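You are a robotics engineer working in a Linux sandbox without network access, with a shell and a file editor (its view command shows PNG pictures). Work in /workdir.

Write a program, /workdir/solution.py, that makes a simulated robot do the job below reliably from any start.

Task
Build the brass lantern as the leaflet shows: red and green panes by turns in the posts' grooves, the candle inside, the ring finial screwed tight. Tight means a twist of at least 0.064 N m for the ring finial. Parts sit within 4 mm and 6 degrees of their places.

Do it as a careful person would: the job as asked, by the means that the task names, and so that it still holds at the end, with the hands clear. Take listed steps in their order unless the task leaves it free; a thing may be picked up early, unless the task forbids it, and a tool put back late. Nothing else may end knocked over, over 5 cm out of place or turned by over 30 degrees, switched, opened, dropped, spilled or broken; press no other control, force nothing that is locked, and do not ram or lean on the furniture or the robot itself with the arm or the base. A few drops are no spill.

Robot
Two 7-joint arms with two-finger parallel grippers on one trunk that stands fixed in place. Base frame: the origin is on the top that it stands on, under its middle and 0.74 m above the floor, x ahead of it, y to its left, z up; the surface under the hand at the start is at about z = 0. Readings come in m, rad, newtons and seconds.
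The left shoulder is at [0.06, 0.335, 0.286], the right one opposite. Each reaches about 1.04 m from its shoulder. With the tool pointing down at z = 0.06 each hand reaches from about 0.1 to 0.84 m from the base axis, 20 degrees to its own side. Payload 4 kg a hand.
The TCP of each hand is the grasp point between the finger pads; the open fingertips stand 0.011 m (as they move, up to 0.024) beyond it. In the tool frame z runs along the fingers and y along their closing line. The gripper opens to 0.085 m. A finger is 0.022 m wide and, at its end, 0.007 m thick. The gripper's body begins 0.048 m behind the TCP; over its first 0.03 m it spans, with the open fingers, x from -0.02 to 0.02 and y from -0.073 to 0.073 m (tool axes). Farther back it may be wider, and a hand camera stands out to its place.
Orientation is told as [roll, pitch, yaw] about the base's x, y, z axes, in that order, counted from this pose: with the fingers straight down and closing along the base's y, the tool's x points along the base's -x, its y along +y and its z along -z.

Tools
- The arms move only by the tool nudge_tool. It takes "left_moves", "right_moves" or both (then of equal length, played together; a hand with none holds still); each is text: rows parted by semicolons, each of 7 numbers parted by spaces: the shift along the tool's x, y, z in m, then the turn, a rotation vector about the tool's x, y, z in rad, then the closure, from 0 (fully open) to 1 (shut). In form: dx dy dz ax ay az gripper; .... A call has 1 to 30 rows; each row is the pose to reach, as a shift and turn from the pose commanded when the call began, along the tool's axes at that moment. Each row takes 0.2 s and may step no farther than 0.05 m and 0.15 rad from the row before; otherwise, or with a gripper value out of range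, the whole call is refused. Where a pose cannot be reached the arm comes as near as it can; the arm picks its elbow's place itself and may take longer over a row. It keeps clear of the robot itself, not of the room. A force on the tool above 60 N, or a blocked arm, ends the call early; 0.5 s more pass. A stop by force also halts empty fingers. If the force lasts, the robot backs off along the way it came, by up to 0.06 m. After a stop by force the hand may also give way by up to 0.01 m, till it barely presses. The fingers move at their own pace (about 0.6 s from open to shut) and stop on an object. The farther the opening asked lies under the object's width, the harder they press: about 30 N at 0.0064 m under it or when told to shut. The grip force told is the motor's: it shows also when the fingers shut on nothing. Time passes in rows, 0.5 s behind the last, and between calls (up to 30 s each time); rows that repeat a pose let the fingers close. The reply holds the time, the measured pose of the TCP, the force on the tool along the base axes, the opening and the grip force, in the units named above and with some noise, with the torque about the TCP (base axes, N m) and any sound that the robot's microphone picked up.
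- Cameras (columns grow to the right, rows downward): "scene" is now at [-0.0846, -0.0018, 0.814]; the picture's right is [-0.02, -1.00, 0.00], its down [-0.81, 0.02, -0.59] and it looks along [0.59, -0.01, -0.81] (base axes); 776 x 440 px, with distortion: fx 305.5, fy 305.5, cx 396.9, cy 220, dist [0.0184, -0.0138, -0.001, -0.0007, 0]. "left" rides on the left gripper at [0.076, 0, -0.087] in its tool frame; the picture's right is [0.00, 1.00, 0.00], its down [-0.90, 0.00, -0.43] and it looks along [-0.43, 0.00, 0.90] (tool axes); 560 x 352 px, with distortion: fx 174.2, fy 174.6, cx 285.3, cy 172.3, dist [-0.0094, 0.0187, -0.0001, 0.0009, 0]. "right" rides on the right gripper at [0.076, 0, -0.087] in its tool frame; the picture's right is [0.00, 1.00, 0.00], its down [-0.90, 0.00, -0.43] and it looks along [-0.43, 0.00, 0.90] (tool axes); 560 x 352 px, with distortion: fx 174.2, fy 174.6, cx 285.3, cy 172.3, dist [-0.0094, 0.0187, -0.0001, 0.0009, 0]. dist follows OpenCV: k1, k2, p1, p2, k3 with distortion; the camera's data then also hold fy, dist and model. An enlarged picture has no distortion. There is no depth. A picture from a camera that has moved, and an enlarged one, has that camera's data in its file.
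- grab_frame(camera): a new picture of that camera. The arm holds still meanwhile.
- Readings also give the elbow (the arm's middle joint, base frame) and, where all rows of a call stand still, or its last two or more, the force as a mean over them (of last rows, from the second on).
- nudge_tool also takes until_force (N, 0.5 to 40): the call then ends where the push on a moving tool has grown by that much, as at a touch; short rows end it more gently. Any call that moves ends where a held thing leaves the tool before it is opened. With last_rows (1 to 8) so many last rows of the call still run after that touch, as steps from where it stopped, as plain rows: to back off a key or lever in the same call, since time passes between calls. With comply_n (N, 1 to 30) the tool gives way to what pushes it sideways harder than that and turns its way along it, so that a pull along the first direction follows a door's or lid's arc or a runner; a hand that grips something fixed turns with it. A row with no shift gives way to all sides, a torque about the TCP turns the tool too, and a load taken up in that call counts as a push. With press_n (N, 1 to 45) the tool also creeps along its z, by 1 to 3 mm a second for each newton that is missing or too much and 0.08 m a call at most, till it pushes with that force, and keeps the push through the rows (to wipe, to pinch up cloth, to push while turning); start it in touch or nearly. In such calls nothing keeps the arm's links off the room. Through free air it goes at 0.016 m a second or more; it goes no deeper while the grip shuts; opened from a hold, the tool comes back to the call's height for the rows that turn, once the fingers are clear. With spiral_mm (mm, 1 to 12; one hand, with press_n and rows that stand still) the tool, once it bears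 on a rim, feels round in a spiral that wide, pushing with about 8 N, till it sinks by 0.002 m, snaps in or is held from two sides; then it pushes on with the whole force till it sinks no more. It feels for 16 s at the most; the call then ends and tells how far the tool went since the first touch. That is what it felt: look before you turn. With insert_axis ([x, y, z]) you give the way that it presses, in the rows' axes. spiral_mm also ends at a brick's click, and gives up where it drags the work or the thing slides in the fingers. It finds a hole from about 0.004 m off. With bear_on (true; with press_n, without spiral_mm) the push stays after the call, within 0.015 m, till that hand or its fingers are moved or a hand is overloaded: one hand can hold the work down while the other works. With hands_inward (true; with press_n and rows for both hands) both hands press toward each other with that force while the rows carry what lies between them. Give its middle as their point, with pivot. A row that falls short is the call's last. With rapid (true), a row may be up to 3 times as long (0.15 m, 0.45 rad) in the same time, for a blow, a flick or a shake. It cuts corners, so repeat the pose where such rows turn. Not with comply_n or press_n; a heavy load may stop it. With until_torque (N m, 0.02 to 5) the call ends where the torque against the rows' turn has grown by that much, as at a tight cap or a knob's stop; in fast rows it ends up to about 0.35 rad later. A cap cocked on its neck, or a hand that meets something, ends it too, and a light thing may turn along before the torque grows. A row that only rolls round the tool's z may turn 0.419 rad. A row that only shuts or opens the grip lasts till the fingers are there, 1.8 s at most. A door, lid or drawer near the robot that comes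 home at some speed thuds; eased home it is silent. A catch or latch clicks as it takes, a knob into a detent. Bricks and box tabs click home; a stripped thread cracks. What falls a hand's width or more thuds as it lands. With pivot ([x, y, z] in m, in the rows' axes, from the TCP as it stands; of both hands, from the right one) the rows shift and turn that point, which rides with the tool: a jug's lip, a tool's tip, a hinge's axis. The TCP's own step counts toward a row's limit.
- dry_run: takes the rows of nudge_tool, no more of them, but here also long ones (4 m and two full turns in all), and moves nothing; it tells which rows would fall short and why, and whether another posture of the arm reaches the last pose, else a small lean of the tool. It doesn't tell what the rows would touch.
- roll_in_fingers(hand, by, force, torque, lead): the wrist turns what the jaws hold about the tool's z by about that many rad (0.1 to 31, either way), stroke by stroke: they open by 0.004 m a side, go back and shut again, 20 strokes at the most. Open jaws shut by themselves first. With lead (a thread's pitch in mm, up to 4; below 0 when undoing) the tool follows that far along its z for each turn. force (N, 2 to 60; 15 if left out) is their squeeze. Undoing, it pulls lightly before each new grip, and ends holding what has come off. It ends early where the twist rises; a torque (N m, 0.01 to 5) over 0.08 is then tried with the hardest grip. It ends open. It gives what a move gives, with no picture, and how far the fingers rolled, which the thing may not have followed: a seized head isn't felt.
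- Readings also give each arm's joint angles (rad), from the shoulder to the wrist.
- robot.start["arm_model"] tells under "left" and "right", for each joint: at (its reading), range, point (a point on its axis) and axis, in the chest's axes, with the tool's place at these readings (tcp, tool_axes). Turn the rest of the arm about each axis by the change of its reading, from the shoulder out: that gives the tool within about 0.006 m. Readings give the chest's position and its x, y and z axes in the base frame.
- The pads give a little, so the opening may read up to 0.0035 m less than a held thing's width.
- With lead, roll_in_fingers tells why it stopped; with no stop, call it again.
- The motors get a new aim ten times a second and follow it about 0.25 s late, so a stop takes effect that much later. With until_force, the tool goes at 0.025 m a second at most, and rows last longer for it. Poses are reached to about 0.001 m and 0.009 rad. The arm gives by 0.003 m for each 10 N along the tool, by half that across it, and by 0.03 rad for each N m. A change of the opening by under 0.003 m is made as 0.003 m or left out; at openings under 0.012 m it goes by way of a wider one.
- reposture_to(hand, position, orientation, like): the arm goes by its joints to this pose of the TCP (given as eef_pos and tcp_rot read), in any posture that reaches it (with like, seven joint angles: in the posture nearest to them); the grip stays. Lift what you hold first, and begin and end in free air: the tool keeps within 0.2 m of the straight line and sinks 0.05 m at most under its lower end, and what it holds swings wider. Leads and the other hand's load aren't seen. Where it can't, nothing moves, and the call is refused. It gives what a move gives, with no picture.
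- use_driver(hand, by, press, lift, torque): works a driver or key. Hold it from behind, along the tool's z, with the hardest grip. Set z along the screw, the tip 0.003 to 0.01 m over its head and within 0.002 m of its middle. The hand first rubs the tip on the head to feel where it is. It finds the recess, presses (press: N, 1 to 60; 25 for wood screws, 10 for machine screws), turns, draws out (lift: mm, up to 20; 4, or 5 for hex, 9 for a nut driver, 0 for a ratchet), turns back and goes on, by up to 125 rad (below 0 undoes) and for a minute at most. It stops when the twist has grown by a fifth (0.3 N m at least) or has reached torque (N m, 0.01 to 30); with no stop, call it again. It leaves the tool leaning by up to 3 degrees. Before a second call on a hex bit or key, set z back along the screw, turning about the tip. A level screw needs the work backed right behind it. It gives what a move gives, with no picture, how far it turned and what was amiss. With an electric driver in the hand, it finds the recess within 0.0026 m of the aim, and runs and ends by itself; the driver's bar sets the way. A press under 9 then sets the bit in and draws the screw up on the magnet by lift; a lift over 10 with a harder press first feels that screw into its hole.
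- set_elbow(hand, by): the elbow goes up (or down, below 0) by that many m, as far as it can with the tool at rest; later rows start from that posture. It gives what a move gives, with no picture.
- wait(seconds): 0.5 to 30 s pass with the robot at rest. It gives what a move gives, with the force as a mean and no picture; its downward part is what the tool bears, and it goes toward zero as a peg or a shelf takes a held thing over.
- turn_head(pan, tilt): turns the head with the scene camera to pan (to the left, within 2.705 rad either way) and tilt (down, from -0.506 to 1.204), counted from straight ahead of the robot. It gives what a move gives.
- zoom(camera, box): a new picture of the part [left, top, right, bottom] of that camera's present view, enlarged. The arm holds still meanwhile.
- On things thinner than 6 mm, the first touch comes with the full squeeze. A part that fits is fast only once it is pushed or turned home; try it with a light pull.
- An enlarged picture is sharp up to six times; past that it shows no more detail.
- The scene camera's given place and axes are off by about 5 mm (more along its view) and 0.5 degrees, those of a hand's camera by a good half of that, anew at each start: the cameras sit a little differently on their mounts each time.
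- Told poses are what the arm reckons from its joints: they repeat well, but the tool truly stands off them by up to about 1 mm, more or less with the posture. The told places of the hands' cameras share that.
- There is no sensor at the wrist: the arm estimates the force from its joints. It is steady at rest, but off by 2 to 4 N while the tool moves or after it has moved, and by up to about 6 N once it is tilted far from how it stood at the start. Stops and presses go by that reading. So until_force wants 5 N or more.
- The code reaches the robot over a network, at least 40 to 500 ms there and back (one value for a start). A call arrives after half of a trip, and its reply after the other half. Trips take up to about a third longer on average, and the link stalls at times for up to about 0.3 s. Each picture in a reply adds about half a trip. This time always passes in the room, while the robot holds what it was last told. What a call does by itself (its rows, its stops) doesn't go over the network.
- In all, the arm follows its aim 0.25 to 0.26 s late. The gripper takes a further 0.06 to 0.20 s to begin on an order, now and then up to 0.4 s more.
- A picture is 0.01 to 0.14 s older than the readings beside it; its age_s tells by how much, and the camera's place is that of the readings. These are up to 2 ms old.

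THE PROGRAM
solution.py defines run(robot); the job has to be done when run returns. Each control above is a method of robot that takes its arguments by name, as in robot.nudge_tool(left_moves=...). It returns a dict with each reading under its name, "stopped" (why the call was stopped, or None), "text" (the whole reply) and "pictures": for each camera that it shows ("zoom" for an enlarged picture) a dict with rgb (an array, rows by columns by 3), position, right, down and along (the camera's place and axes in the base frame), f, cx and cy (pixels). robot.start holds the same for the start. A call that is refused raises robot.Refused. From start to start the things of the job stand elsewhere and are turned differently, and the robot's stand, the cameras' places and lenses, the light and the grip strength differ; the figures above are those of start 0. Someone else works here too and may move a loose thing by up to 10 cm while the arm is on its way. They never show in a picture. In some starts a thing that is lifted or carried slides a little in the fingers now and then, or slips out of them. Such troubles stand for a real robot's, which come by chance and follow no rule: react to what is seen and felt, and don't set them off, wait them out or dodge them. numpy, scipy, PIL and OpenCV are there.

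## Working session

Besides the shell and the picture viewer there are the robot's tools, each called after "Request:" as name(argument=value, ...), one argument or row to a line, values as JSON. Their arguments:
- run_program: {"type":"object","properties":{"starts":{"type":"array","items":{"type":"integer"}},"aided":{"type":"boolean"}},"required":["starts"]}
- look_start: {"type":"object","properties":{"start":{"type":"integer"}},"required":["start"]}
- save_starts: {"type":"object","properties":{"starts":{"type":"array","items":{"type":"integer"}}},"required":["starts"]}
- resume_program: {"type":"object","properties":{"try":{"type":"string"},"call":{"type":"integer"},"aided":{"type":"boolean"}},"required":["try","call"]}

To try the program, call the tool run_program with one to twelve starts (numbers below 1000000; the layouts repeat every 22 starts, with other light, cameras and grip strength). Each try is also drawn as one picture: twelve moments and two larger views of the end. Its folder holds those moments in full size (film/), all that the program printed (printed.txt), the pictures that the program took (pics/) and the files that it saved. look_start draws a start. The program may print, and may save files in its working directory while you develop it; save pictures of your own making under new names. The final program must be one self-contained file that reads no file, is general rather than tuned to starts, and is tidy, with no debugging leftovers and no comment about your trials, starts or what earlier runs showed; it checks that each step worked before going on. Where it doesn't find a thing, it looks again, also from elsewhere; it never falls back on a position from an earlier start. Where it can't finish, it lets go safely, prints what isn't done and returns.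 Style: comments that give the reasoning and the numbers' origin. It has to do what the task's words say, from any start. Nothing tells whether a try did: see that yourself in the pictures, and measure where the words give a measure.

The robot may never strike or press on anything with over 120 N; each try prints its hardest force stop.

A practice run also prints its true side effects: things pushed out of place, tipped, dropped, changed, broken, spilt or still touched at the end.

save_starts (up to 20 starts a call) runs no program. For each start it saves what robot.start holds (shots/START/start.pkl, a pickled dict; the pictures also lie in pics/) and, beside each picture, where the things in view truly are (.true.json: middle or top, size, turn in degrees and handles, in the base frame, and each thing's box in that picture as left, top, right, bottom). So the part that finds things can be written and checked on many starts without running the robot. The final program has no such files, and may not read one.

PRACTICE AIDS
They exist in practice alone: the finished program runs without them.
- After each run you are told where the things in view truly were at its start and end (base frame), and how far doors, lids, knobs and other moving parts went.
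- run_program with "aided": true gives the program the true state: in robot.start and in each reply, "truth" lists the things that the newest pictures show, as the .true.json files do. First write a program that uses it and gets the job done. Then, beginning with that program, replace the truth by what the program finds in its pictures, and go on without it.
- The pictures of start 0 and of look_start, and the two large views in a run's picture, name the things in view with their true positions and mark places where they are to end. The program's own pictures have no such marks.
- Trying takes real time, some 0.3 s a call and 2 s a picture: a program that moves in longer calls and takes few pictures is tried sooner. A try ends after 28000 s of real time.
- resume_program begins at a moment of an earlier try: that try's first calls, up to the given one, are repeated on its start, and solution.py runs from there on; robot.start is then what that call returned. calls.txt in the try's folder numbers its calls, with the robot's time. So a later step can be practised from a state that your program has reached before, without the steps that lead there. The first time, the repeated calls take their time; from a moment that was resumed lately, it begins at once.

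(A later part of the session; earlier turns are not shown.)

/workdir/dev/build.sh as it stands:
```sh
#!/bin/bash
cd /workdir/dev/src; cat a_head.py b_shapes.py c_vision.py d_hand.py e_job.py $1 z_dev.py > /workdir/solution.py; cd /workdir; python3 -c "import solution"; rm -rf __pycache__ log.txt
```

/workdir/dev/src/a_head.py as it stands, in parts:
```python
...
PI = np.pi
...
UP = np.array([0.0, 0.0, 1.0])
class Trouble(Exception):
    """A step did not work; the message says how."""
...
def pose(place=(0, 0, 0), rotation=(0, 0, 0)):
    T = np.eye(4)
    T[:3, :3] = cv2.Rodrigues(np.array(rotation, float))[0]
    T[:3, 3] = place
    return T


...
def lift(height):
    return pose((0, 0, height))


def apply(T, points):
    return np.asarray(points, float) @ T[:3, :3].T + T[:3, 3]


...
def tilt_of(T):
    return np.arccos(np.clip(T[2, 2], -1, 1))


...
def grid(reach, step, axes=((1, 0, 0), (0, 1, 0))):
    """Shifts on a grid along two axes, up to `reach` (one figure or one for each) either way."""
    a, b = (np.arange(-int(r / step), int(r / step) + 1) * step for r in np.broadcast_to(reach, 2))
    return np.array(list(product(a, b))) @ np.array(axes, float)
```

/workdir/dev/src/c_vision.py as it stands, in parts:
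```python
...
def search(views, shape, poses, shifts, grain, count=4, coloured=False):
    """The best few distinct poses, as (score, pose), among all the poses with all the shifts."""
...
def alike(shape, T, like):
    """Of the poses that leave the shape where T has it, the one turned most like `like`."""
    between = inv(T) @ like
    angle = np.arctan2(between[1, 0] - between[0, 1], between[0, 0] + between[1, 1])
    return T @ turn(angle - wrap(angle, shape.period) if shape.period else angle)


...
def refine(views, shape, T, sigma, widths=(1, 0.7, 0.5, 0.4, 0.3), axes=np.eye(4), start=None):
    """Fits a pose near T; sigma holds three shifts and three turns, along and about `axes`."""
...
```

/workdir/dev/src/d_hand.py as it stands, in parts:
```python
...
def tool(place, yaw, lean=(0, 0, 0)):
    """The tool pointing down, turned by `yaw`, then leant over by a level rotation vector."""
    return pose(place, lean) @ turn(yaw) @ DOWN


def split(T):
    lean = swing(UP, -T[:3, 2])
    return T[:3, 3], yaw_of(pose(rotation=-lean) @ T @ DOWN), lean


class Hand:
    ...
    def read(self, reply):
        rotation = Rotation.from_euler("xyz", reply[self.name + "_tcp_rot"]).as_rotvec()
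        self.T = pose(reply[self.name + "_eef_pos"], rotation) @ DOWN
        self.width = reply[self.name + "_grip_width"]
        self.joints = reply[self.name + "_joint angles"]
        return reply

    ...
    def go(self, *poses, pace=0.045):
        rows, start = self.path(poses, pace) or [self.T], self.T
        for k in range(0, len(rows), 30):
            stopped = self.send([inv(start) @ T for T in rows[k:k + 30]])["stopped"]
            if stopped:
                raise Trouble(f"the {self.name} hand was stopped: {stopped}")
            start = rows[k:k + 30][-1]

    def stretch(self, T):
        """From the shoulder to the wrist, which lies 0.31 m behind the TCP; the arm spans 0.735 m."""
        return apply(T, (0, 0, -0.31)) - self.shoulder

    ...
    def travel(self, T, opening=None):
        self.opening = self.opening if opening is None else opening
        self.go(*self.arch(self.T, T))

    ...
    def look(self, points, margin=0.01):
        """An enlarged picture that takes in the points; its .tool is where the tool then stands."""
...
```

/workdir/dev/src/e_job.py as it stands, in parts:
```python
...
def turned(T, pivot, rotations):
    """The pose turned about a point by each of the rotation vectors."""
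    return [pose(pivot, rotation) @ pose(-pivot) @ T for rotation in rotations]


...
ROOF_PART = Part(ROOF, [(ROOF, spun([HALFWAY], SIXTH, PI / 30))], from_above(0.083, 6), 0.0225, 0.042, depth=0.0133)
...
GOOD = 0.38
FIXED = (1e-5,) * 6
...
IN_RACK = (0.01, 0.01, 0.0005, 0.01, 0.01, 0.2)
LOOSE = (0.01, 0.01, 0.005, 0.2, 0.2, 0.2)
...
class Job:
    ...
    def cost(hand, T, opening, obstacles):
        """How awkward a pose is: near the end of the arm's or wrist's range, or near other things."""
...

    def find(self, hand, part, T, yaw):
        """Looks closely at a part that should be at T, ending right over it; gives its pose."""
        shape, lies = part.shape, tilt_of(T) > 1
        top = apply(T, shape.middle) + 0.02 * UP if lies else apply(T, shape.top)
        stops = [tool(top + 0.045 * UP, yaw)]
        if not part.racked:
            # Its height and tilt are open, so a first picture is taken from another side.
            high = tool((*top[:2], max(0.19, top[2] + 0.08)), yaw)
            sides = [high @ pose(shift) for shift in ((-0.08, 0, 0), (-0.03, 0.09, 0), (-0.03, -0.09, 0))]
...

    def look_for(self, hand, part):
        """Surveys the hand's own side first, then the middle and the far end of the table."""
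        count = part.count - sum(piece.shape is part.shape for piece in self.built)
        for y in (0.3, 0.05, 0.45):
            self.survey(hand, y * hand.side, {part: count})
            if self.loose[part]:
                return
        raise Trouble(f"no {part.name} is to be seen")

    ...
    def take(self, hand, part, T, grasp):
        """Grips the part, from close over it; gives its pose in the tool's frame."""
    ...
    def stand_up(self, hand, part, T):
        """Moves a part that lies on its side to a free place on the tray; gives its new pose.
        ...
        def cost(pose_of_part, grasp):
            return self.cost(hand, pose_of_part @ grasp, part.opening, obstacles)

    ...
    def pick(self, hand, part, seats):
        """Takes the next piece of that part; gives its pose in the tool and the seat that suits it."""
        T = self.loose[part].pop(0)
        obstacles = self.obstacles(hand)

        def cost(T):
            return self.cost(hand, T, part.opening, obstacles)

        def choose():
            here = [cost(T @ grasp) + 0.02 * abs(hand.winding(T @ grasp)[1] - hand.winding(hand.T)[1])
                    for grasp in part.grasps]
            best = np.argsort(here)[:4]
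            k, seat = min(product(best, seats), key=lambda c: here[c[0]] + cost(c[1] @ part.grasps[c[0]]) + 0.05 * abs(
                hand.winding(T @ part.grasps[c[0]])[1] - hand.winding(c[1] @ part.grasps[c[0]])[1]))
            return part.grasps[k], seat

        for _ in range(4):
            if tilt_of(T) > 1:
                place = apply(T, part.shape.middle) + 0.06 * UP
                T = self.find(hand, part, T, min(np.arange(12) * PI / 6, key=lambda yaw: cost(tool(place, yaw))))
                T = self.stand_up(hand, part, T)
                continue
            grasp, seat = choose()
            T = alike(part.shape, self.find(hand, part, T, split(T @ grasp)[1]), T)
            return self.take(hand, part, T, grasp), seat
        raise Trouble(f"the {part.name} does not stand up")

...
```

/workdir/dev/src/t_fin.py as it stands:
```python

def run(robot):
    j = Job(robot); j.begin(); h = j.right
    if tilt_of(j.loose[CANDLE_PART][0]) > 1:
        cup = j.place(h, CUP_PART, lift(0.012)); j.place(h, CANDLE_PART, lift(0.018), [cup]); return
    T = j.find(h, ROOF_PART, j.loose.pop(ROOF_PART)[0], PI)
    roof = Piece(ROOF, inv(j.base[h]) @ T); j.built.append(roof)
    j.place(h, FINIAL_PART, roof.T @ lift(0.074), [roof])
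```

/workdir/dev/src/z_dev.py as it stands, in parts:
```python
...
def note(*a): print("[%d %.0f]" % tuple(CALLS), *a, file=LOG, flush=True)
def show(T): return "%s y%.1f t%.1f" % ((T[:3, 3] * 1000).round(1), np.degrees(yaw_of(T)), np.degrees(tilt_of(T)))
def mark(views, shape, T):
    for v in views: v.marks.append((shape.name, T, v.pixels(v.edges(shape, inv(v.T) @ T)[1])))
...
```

```bash
cd /workdir/dev/src; python3 - <<'E'
s=open('e_job.py').read()
a=s.index('    def find('); b=s.index('    def look_for')
s=s[:a]+'''    def recognise(self, hand, part, T, yaw):
        """A closer picture from beside a loose part tells how it lies; gives its pose and the view."""
        place = apply(T, part.shape.middle) * (1, 1, 0)
        high = tool(place + 0.19 * UP, yaw)
        sides = [high @ pose(shift) for shift in ((-0.08, 0, 0), (-0.03, 0.09, 0), (-0.03, -0.09, 0))]
        hand.travel(min(sides, key=lambda U: max(norm(hand.stretch(U)), 0.67)), part.opening)
        view = hand.look(apply(T, part.shape.corners), 0.03)
        finds = [find for shape, poses in part.rests for lies in (False, True)
                 for find in search([view], shape, [U for U in poses if (tilt_of(U) > 1) == lies],
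                                    grid(0.024, 0.003) + place, 0.003, 2, coloured=True)]
        score, T = max((self.settle([view], part, U) for _, U in finds), key=lambda f: f[0], default=(0, T))
        note("recognised", part.name, round(score, 2), show(T), T[:3, 2].round(2))
        mark([view], part.shape, T)
        if score < GOOD:
            raise Trouble(f"the {part.name} is not where it was seen")
        return T, view

    @staticmethod
    def settle(views, part, T, reach=0.006):
        """The best fit near a pose, as (score, pose); a lying part is also tried end for end."""
        shape, middle = part.shape, apply(T, part.shape.middle)
        turns = np.outer(np.linspace(-0.2, 0.2, 9), UP)
        if tilt_of(T) > 1:
            poses = turned(T, middle, np.vstack([turns, turns + PI * UP]))
        else:
            poses = turned(T, middle, turns if shape.period else grid(0.2, 0.2))
        if len(views) > 1:
            poses = [lift(h) @ U for U in poses for h in (-0.004, 0, 0.004)]
        finds = search(views, shape, poses, grid(reach, 0.0015), 0.0015)
        return max((refine(views, shape, U, IN_RACK if part.racked else LOOSE) for _, U in finds), key=lambda f: f[0])

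    def measure(self, hand, part, T, yaw, views):
        """Goes close over the part and adds a last picture to the views; gives the part's pose."""
        shape = part.shape
        top = apply(T, shape.middle) + 0.02 * UP if tilt_of(T) > 1 else apply(T, shape.top)
        over = tool(top + 0.045 * UP, yaw)
        if views:
            hand.go(lift(max(hand.T[2, 3] - over[2, 3], 0)) @ over, over)
        else:
            hand.travel(over, part.opening)
        view = hand.look(apply(T, shape.corners), 0.015)
        _, T = self.settle(views + [view], part, T, 0.006 if views else 0.012)
        # The last picture must bear it out alone, since the part may just have been moved.
        score, _ = refine([view], shape, T, FIXED, (0.4,))
        note("measured", part.name, round(score, 2), show(T), T[:3, 2].round(2))
        mark([view], shape, T)
        if score < GOOD:
            raise Trouble(f"the {part.name} is not where it was seen")
        return T

'''+s[b:]
a=s.index('        for _ in range(4):\n            if tilt_of(T) > 1:'); b=s.index('        raise Trouble(f"the {part.name} does not stand up")')
s=s[:a]+'''        def free_yaw():
            place = apply(T, part.shape.middle) + 0.06 * UP
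            return min(np.arange(12) * PI / 6, key=lambda yaw: cost(tool(place, yaw)))

        for _ in range(4):
            views = []
            if not part.racked:
                T, view = self.recognise(hand, part, T, free_yaw() if tilt_of(T) > 1 else split(T @ choose()[0])[1])
                views = [view]
            if tilt_of(T) < 1:
                grasp, seat = choose()
                T = alike(part.shape, self.measure(hand, part, T, split(T @ grasp)[1], views), T)
                return self.take(hand, part, T, grasp), seat
            T = self.stand_up(hand, part, self.measure(hand, part, T, free_yaw(), views))
'''+s[b:]
open('e_job.py','w').write(s)
s=open('t_fin.py').read()
s=s.replace("T = j.find(h, ROOF_PART, j.loose.pop(ROOF_PART)[0], PI)","T, v = j.recognise(h, ROOF_PART, j.loose.pop(ROOF_PART)[0], PI); T = j.measure(h, ROOF_PART, T, PI, [v])")
open('t_fin.py','w').write(s)
E
/workdir/dev/build.sh t_fin.py
```

```text
(no output)
```

Request:
run_program(
  starts=[5,7,9,6],
  aided=true,
)

```text
start 5: the program ran to its end; ended at 197 s after 91 calls; force stops 0; side effects: none; picture: runs/014_start5/film.png
truly, at the start (base frame, m): lantern base middle [0.525, -0.027, 0.013], turned 30.0 degrees; grooved post middle [0.451, -0.31, 0.067], turned 0.0 degrees; grooved post middle [0.451, -0.257, 0.067], turned 0.0 degrees; grooved post middle [0.451, -0.204, 0.067], turned 0.0 degrees; grooved post middle [0.507, -0.31, 0.067], turned 0.0 degrees; grooved post middle [0.507, -0.257, 0.067], turned 0.0 degrees; grooved post middle [0.507, -0.204, 0.067], turned 0.0 degrees; red pane middle [0.613, 0.136, 0.058], turned 86.0 degrees; green pane middle [0.543, 0.141, 0.058], turned 86.0 degrees; red pane middle [0.578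, 0.139, 0.058], turned 86.0 degrees; green pane middle [0.473, 0.145, 0.058], turned 86.0 degrees; red pane middle [0.438, 0.147, 0.058], turned 86.0 degrees; green pane middle [0.508, 0.143, 0.058], turned 86.0 degrees; candle cup middle [0.651, -0.378, 0.019], turned -81.0 degrees; lantern candle middle [0.68, -0.299, 0.01], turned 90.0 degrees; lantern crown middle [0.45, 0.325, 0.02], turned -172.0 degrees
truly, at the end (base frame, m): lantern base middle [0.525, -0.027, 0.013], turned 30.0 degrees; grooved post middle [0.451, -0.31, 0.067], turned 0.0 degrees; grooved post middle [0.451, -0.257, 0.067], turned 0.0 degrees; grooved post middle [0.451, -0.204, 0.067], turned 0.0 degrees; grooved post middle [0.507, -0.31, 0.067], turned 0.0 degrees; grooved post middle [0.507, -0.257, 0.067], turned 0.0 degrees; grooved post middle [0.507, -0.204, 0.067], turned 0.0 degrees; red pane middle [0.613, 0.136, 0.058], turned 86.0 degrees; green pane middle [0.543, 0.141, 0.058], turned 86.0 degrees; red pane middle [0.578, 0.139, 0.058], turned 86.0 degrees; green pane middle [0.473, 0.145, 0.058], turned 86.0 degrees; red pane middle [0.438, 0.147, 0.058], turned 86.0 degrees; green pane middle [0.508, 0.143, 0.058], turned 86.0 degrees; candle cup middle [0.525, -0.027, 0.026], turned -54.0 degrees; lantern candle middle [0.526, -0.026, 0.049], turned -96.0 degrees; lantern crown middle [0.45, 0.325, 0.02], turned -172.0 degrees

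start 7: the program ran to its end; ended at 509 s after 97 calls; force stops 0; side effects: none; picture: runs/014_start7/film.png
truly, at the start (base frame, m): lantern base middle [0.48, 0.001, 0.013], turned -142.0 degrees; grooved post middle [0.451, -0.26, 0.067], turned 0.0 degrees; grooved post middle [0.451, -0.207, 0.067], turned 0.0 degrees; grooved post middle [0.45, -0.154, 0.067], turned 0.0 degrees; grooved post middle [0.507, -0.26, 0.067], turned 0.0 degrees; grooved post middle [0.507, -0.207, 0.067], turned 0.0 degrees; grooved post middle [0.506, -0.154, 0.067], turned 0.0 degrees; red pane middle [0.617, 0.19, 0.058], turned 90.0 degrees; green pane middle [0.547, 0.19, 0.058], turned 90.0 degrees; red pane middle [0.582, 0.19, 0.058], turned 90.0 degrees; green pane middle [0.477, 0.19, 0.058], turned 90.0 degrees; red pane middle [0.442, 0.19, 0.058], turned 90.0 degrees; green pane middle [0.512, 0.19, 0.058], turned 90.0 degrees; candle cup middle [0.506, -0.424, 0.014], turned 150.0 degrees; lantern candle middle [0.652, -0.289, 0.031], turned 1.0 degrees; lantern crown middle [0.603, 0.32, 0.022], turned -97.0 degrees
truly, at the end (base frame, m): lantern base middle [0.48, 0.001, 0.013], turned -142.0 degrees; grooved post middle [0.451, -0.26, 0.067], turned 0.0 degrees; grooved post middle [0.451, -0.207, 0.067], turned 0.0 degrees; grooved post middle [0.451, -0.154, 0.067], turned 0.0 degrees; grooved post middle [0.507, -0.26, 0.067], turned 0.0 degrees; grooved post middle [0.507, -0.207, 0.067], turned 0.0 degrees; grooved post middle [0.507, -0.154, 0.067], turned 0.0 degrees; red pane middle [0.617, 0.19, 0.058], turned 90.0 degrees; green pane middle [0.547, 0.19, 0.058], turned 90.0 degrees; red pane middle [0.582, 0.19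, 0.058], turned 90.0 degrees; green pane middle [0.477, 0.19, 0.058], turned 90.0 degrees; red pane middle [0.442, 0.19, 0.058], turned 90.0 degrees; green pane middle [0.512, 0.19, 0.058], turned 90.0 degrees; candle cup middle [0.506, -0.424, 0.014], turned 150.0 degrees; lantern candle middle [0.652, -0.289, 0.031], turned 1.0 degrees; lantern crown middle [0.603, 0.32, 0.022], turned -97.0 degrees
the finial is not where it was seen; trying again

start 9: the program ran to its end; ended at 463 s after 86 calls; force stops 0; side effects: none; picture: runs/014_start9/film.png
truly, at the start (base frame, m): lantern base middle [0.424, -0.001, 0.013], turned 31.0 degrees; grooved post middle [0.401, -0.26, 0.067], turned 0.0 degrees; grooved post middle [0.401, -0.207, 0.067], turned 0.0 degrees; grooved post middle [0.4, -0.154, 0.067], turned 0.0 degrees; grooved post middle [0.457, -0.26, 0.067], turned 0.0 degrees; grooved post middle [0.457, -0.207, 0.067], turned 0.0 degrees; grooved post middle [0.456, -0.154, 0.067], turned 0.0 degrees; red pane middle [0.567, 0.237, 0.058], turned 91.0 degrees; green pane middle [0.497, 0.236, 0.058], turned 91.0 degrees; red pane middle [0.532, 0.237, 0.058], turned 91.0 degrees; green pane middle [0.427, 0.235, 0.058], turned 91.0 degrees; red pane middle [0.392, 0.235, 0.058], turned 91.0 degrees; green pane middle [0.462, 0.236, 0.058], turned 91.0 degrees; candle cup middle [0.533, -0.423, 0.014], turned -172.0 degrees; lantern candle middle [0.52, -0.237, 0.039], turned -168.0 degrees; lantern crown middle [0.547, 0.401, 0.022], turned -72.0 degrees
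truly, at the end (base frame, m): lantern base middle [0.424, -0.001, 0.013], turned 31.0 degrees; grooved post middle [0.401, -0.26, 0.067], turned 0.0 degrees; grooved post middle [0.401, -0.207, 0.067], turned 0.0 degrees; grooved post middle [0.401, -0.154, 0.067], turned 0.0 degrees; grooved post middle [0.457, -0.26, 0.067], turned 0.0 degrees; grooved post middle [0.457, -0.207, 0.067], turned 0.0 degrees; grooved post middle [0.457, -0.154, 0.067], turned 0.0 degrees; red pane middle [0.567, 0.237, 0.058], turned 91.0 degrees; green pane middle [0.497, 0.236, 0.058], turned 91.0 degrees; red pane middle [0.532, 0.237, 0.058], turned 91.0 degrees; green pane middle [0.427, 0.235, 0.058], turned 91.0 degrees; red pane middle [0.392, 0.235, 0.058], turned 91.0 degrees; green pane middle [0.462, 0.236, 0.058], turned 91.0 degrees; candle cup middle [0.533, -0.423, 0.014], turned -172.0 degrees; lantern candle middle [0.52, -0.237, 0.039], turned -168.0 degrees; lantern crown middle [0.547, 0.401, 0.022], turned -72.0 degrees

start 6: the program ran to its end; ended at 33 s after 14 calls; force stops 0; side effects: none; picture: runs/014_start6/film.png
truly, at the start (base frame, m): lantern base middle [0.576, 0.072, 0.013], turned -168.0 degrees; grooved post middle [0.451, -0.21, 0.067], turned 0.0 degrees; grooved post middle [0.45, -0.157, 0.067], turned 0.0 degrees; grooved post middle [0.45, -0.104, 0.067], turned 0.0 degrees; grooved post middle [0.507, -0.21, 0.067], turned 0.0 degrees; grooved post middle [0.506, -0.157, 0.067], turned 0.0 degrees; grooved post middle [0.506, -0.104, 0.067], turned 0.0 degrees; red pane middle [0.613, 0.236, 0.058], turned 88.0 degrees; green pane middle [0.543, 0.239, 0.058], turned 88.0 degrees; red pane middle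 [0.578, 0.238, 0.058], turned 88.0 degrees; green pane middle [0.473, 0.241, 0.058], turned 88.0 degrees; red pane middle [0.438, 0.242, 0.058], turned 88.0 degrees; green pane middle [0.508, 0.24, 0.058], turned 88.0 degrees; candle cup middle [0.633, -0.28, 0.022], turned -152.0 degrees; lantern candle middle [0.572, -0.202, 0.039], turned -143.0 degrees; lantern crown middle [0.627, 0.391, 0.022], turned -140.0 degrees
truly, at the end (base frame, m): lantern base middle [0.576, 0.072, 0.013], turned -168.0 degrees; grooved post middle [0.451, -0.21, 0.067], turned 0.0 degrees; grooved post middle [0.45, -0.157, 0.067], turned 0.0 degrees; grooved post middle [0.45, -0.104, 0.067], turned 0.0 degrees; grooved post middle [0.507, -0.21, 0.067], turned 0.0 degrees; grooved post middle [0.506, -0.157, 0.067], turned 0.0 degrees; grooved post middle [0.506, -0.104, 0.067], turned 0.0 degrees; red pane middle [0.613, 0.236, 0.058], turned 88.0 degrees; green pane middle [0.543, 0.239, 0.058], turned 88.0 degrees; red pane middle [0.578, 0.238, 0.058], turned 88.0 degrees; green pane middle [0.473, 0.241, 0.058], turned 88.0 degrees; red pane middle [0.438, 0.242, 0.058], turned 88.0 degrees; green pane middle [0.508, 0.24, 0.058], turned 88.0 degrees; candle cup middle [0.633, -0.28, 0.022], turned -152.0 degrees; lantern candle middle [0.572, -0.202, 0.039], turned -143.0 degrees; lantern crown middle [0.627, 0.391, 0.022], turned -140.0 degrees
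name} hand cannot reach its aim")
<run_path>.Trouble: the right hand cannot reach its aim
```

```bash
cd /workdir; for s in 5 7 9; do echo == $s; grep -v '   \. \| cal \|File\|^  \|survey \|every row' runs/014_start$s/log.txt | cut -c1-420; done; grep '   \. ' runs/014_start6/log.txt | tail -1 | cut -c1-400;  grep ' roll_' runs/014_start7/log.txt | cut -c1-100
```

```text
== 5
[23 49] calibrated right 0.63 [ 1.9  2.   0.  -0.1 -0.4 26.9 -3.1 -3.1  7.3 -2.   3.8  0.6] [523.7 -27.4   0. ] y29.5 t0.0
[29 73] recognised cup 0.84 [ 645.4 -378.1    5.3] y90.0 t22.3 [ 0.38 -0.    0.93]
[31 76] measured cup 0.91 [ 645.4 -378.2    6.4] y90.2 t22.3 [0.38 0.   0.93]
[34 82] gripped 0.0296 [ 658.3 -378.3   38.9] y16.3 t157.9
[36 88] held 0.7 [ 0.1  0.1 -0.1] [-0. -0. -0.]
[36 88] held 0.7 [ 0.2  0.1 -0.2] [-0. -0. -0.]
[36 88] see base 0.65 top [ 0.  -0.2  0.1] [ 0. -0.  0.]
[38 92] put cup 7 [ 0.8  0.3 -0.3]
[41 95] see cup 0.7 top [0.  0.3 0.1] [-0.2  0.  -0. ]
[43 100] recognised candle 0.84 [ 648.5 -299.2   11.6] y178.8 t88.7 [1.   0.   0.02]
[45 103] measured candle 0.84 [ 648.6 -299.4   10. ] y179.0 t88.8 [1.   0.01 0.02]
[45 103] plan 2.28 False [ 599.5 -438.    18.5] y-153.4 t90.0
[50 113] gripped 0.0204 [ 688.5 -299.1   25.6] y0.2 t178.9
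[53 122] set down [ 600.6 -438.4   19.9] y-0.0 t90.0
[57 130] recognised candle 0.86 [ 599.7 -438.3   18.6] y-90.8 t87.9 [-0.    1.    0.04]
[59 133] measured candle 0.85 [ 599.7 -438.6   19. ] y86.8 t90.2 [-0.  1. -0.]
[59 133] plan 0.14 True [ 599.5 -358.     8. ] y-112.5 t0.0
[64 144] gripped 0.0204 [ 599.9 -390.4   36.4] y89.8 t154.9
[67 153] set down [ 599.1 -358.     8.2] y-112.4 t0.2
[71 162] recognised candle 0.91 [ 599.3 -357.3    9.5] y-0.0 t0.7 [-0.01 -0.    1.  ]
[73 165] measured candle 0.85 [ 598.6 -357.8    9.1] y-0.0 t0.2 [0. 0. 1.]
[76 170] gripped 0.0208 [ 598.8 -357.6   73.6] y15.0 t179.5
[78 174] held 0.75 [0.3 0.2 0.3] [ 0.6 -0.1  0. ]
[78 174] held 0.77 [-0.   0.3  0.7] [ 0.8  0.2 -0. ]
[78 174] see cup 0.66 top [ 0.2  0.2 -0.1] [-0.5  0.4 -0. ]
[80 178] put candle 7 [ 1.2  0.7 19.5]
[81 179] put candle 12 [ 1.5  0.7 19.5]
[82 181] put candle 18 [ 2.2  1.2 19.6]
[84 182] held 0.75 [-0.1  0.   0.1] [ 0.1 -0.2 -0. ]
[84 182] held 0.78 [-0.1  0.   0.2] [ 0.1 -0.9  0. ]
[84 182] see cup 0.46 top [-4.6 -4.7  2.6] [-0.4 -0.4  0. ]
[86 186] put candle 7 [ 0.9  0.1 27.1]
[87 191]    T ["right joints allow a turn about the tool's z of: [4.014, -3.665]", 'the right tool went since the first touch: [0.0026, 0.0034, -0.0067]', 'stopped in row 3 (right hand): it sank and bears again, or is held from two sides; the commanded pose is now the measured one']
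[88 194] put candle 12 [4.6 4.9 0.5]
[91 196] see candle 0.78 top [1.3 1.  0.8] [-0.1  0.3 -0. ]
[91 196] end real 663 cpu 28
== 7
[23 42] calibrated right 0.64 [ 0.9  0.5 -0.  -0.2 -0.1 32.7 -1.   2.9 -2.4  4.1 -2.   2.5] [478.4   1.   -0. ] y37.9 t0.0
[29 65] recognised roof 0.46 [ 475.8 -336.3    6.6] y30.1 t0.7 [ 0.01 -0.    1.  ]
[31 67] measured roof 0.67 [ 476.4 -336.2    9.2] y30.0 t0.1 [-0.  0.  1.]
[33 70] recognised finial 0.63 [ 645.1 -183.3   22.1] y-105.7 t90.3 [-0.96  0.27 -0.01]
[35 73] measured finial 0.65 [ 645.  -183.3   23. ] y-105.6 t89.8 [-0.96  0.27  0.  ]
[35 73] plan 2.3 False [ 598.5 -326.    21.9] y26.6 t90.0
[40 81] gripped 0.0277 [ 626.1 -177.8   32.7] y-15.6 t179.6
[43 89] set down [ 597.5 -325.5   22.6] y153.4 t89.9
[47 96] recognised finial 0.77 [ 601.4 -324.5   23.2] y87.2 t89.6 [-0.01 -1.    0.01]
[49 98] measured finial 0.0 [ 601.4 -324.5   23.4] y87.6 t89.5 [-0.01 -1.    0.01]
[49 98] TROUBLE the finial is not where it was seen
[57 116] recognised finial 0.72 [ 549.7 -266.    22.1] y-75.2 t89.9 [0.97 0.26 0.  ]
[59 118] measured finial 0.8 [ 549.7 -265.9   22.4] y-75.2 t89.9 [0.97 0.26 0.  ]
[59 118] plan 1.25 True [ 598.5 -306.     8. ] y-67.5 t0.0
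[64 128] gripped 0.0277 [ 573.9 -259.3   35.6] y14.9 t155.2
[68 139] set down [ 598.7 -306.2    6.2] y-67.4 t0.3
[73 150] recognised finial 0.85 [ 595.7 -305.2    9.3] y22.5 t2.9 [0.05 0.   1.  ]
[75 152] measured finial 0.72 [ 596.7 -305.2    8.6] y22.8 t0.5 [ 0.01 -0.    1.  ]
[78 156] gripped 0.0281 [ 596.6 -304.8   43.6] y7.7 t179.6
[80 160] held 0.54 [ 0.4 -0.4  0.3] [-0.1 -0.1 -0. ]
[80 160] held 0.55 [ 0.4 -0.4  0.4] [-0.2 -0.4 -0. ]
[80 160] see roof 0.62 top [ 0.3 -0.  -0.2] [ 0. -0.  0.]
[82 163] put finial 7 [-0.6 -0.5  5.4]
[83 212]    T ['fingers rolled: 12.566', 'strokes: 5']
[85 271]    T ['fingers rolled: 12.566', 'strokes: 5']
[87 330]    T ['fingers rolled: 12.566', 'strokes: 5']
[89 388]    T ['fingers rolled: 12.566', 'strokes: 5']
[91 447]    T ['fingers rolled: 12.566', 'strokes: 5']
[93 506]    T ['fingers rolled: 12.566', 'strokes: 5']
[97 508] see finial 0.64 top [-3.2  8.6 -0.8] [ 0.2  0.3 -0. ]
[97 508] end real 2114 cpu 37
== 9
[23 44] calibrated right 0.61 [ -0.   -2.    0.   -0.   -0.4 -20.3   1.1  -0.5   0.3   1.5   1.5   0.9] [425.1  -1.7   0. ] y30.8 t0.0
[29 64] recognised roof 0.48 [ 448.7 -346.7    4.7] y12.7 t0.1 [-0.  0.  1.]
[31 66] measured roof 0.56 [ 448.5 -347.     9.1] y12.6 t0.3 [-0.  0.  1.]
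[33 70] recognised finial 0.68 [ 543.7 -198.    22.8] y41.4 t89.3 [-0.67  0.74  0.01]
[35 72] measured finial 0.75 [ 543.8 -198.2   21.8] y41.6 t89.9 [-0.67  0.75  0.  ]
[35 72] plan 4.3 False [ 531.5 -355.2   21.9] y139.1 t90.0
[40 81] gripped 0.0276 [ 530.7 -183.4   32.4] y131.7 t179.8
[43 90] set down [ 531.7 -355.8   22.4] y67.7 t90.2
[47 95] recognised finial 0.63 [ 532.7 -351.4   21.8] y90.6 t90.0 [ 0.92  0.39 -0.  ]
[49 98] measured finial 0.75 [ 532.8 -351.7   22.6] y-164.9 t89.7 [0.93 0.38 0.  ]
[49 98] plan 1.33 True [ 550.  -307.5    8. ] y-67.5 t0.0
[54 106] gripped 0.0276 [ 556.5 -341.6   35.2] y22.4 t155.5
[58 117] set down [ 550.  -307.6    8.6] y-67.5 t0.3
[62 125] recognised finial 0.83 [ 550.8 -309.6    8.7] y112.5 t2.7 [0.03 0.04 1.  ]
[64 128] measured finial 0.74 [ 551.4 -309.2    8.2] y112.7 t1.0 [0.   0.02 1.  ]
[67 133] gripped 0.0276 [ 552.  -308.1   43.5] y-7.6 t178.8
[69 136] held 0.52 [-0.8  0.8 -0.1] [ 0.2  0.  -0. ]
[69 136] held 0.53 [-0.9  0.8  0.2] [ 0.3 -0.1  0. ]
[69 136] see roof 0.49 top [-0.2  0.1 -0.3] [-0.1 -0.2  0.2]
[71 139] put finial 7 [-0.5  0.2  5.8]
[72 188]    T ['fingers rolled: 12.566', 'strokes: 5']
[74 247]    T ['fingers rolled: 12.566', 'strokes: 5']
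[76 306]    T ['fingers rolled: 12.566', 'strokes: 5']
[78 366]    T ['fingers rolled: 12.566', 'strokes: 5']
[80 426]    T ['fingers rolled: 12.566', 'strokes: 5']
[82 460]    T ['fingers rolled: 4.189', 'strokes: 2', 'stopped: the grip shut on nothing']
[86 463] see finial 0.71 top [-4.5  4.8  0.3] [ 0.1 -0.  -0. ]
[86 463] end real 1980 cpu 26
[14 33]    . nudge r [0.5721 0.1477 0.199 ] F [1.2, -1.5, -0.2] w 0.0851 q7 -0.75  {'right hand out of reach, approached as far as the arm can': 'row 5 (row 5: joint 4 at its end (1 is at the shoulder); short by 0.025 m and 0.0 rad)'}
[83 212]    . roll_ r [ 0.4743 -0.3351  0.1223] F [1.4, 0.0, 0.8] w 0.0421 q7 -2.351  {'fingers roll
[85 271]    . roll_ r [ 0.4723 -0.3331  0.1216] F [0.0, 0.7, 0.2] w 0.0421 q7 -2.361  {'fingers roll
[87 330]    . roll_ r [ 0.4727 -0.3327  0.1219] F [1.0, 1.0, -0.2] w 0.0421 q7 -2.354  {'fingers rol
[89 388]    . roll_ r [ 0.4746 -0.3315  0.123 ] F [-0.1, 0.0, 0.3] w 0.0421 q7 -2.36  {'fingers roll
[91 447]    . roll_ r [ 0.4739 -0.3303  0.1258] F [0.7, 0.6, 1.5] w 0.0421 q7 -2.356  {'fingers roll
[93 506]    . roll_ r [ 0.4761 -0.3297  0.1275] F [1.4, 0.8, 1.4] w 0.0418 q7 -2.363  {'fingers roll
```

```bash
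cd /workdir; ls; ls dev dev/src runs; wc -l dev/src/*; cat dev/build.sh
```

```text
dev
pics
runs
shots
solution.py
start0
view
dev:
build.sh
cal0.py
cal7.pkl
core.py
hand.py
lib.py
lib0.py
m_base.py
m_base2.py
m_parts.py
mont.py
ms.py
sh.py
src
t_coarse.py
vis0.py

dev/src:
a_head.py
b_shapes.py
c_vision.py
d_hand.py
e_job.py
t_fin.py
z_dev.py

runs:
002_start1
003_start0
004_start0
005_start0
006_start0
008_start0
009_start3
010_start7
011_start1
011_start10
011_start11
011_start16
011_start17
011_start18
011_start2
011_start3
011_start5
011_start6
011_start8
011_start9
012_start0
013_start3
013_start5
013_start7
013_start9
014_start5
014_start6
014_start7
014_start9
   81 dev/src/a_head.py
  268 dev/src/b_shapes.py
  231 dev/src/c_vision.py
  150 dev/src/d_hand.py
  471 dev/src/e_job.py
    8 dev/src/t_fin.py
   36 dev/src/z_dev.py
 1245 total
#!/bin/bash
cd /workdir/dev/src; cat a_head.py b_shapes.py c_vision.py d_hand.py e_job.py $1 z_dev.py > /workdir/solution.py; cd /workdir; python3 -c "import solution"; rm -rf __pycache__ log.txt
```

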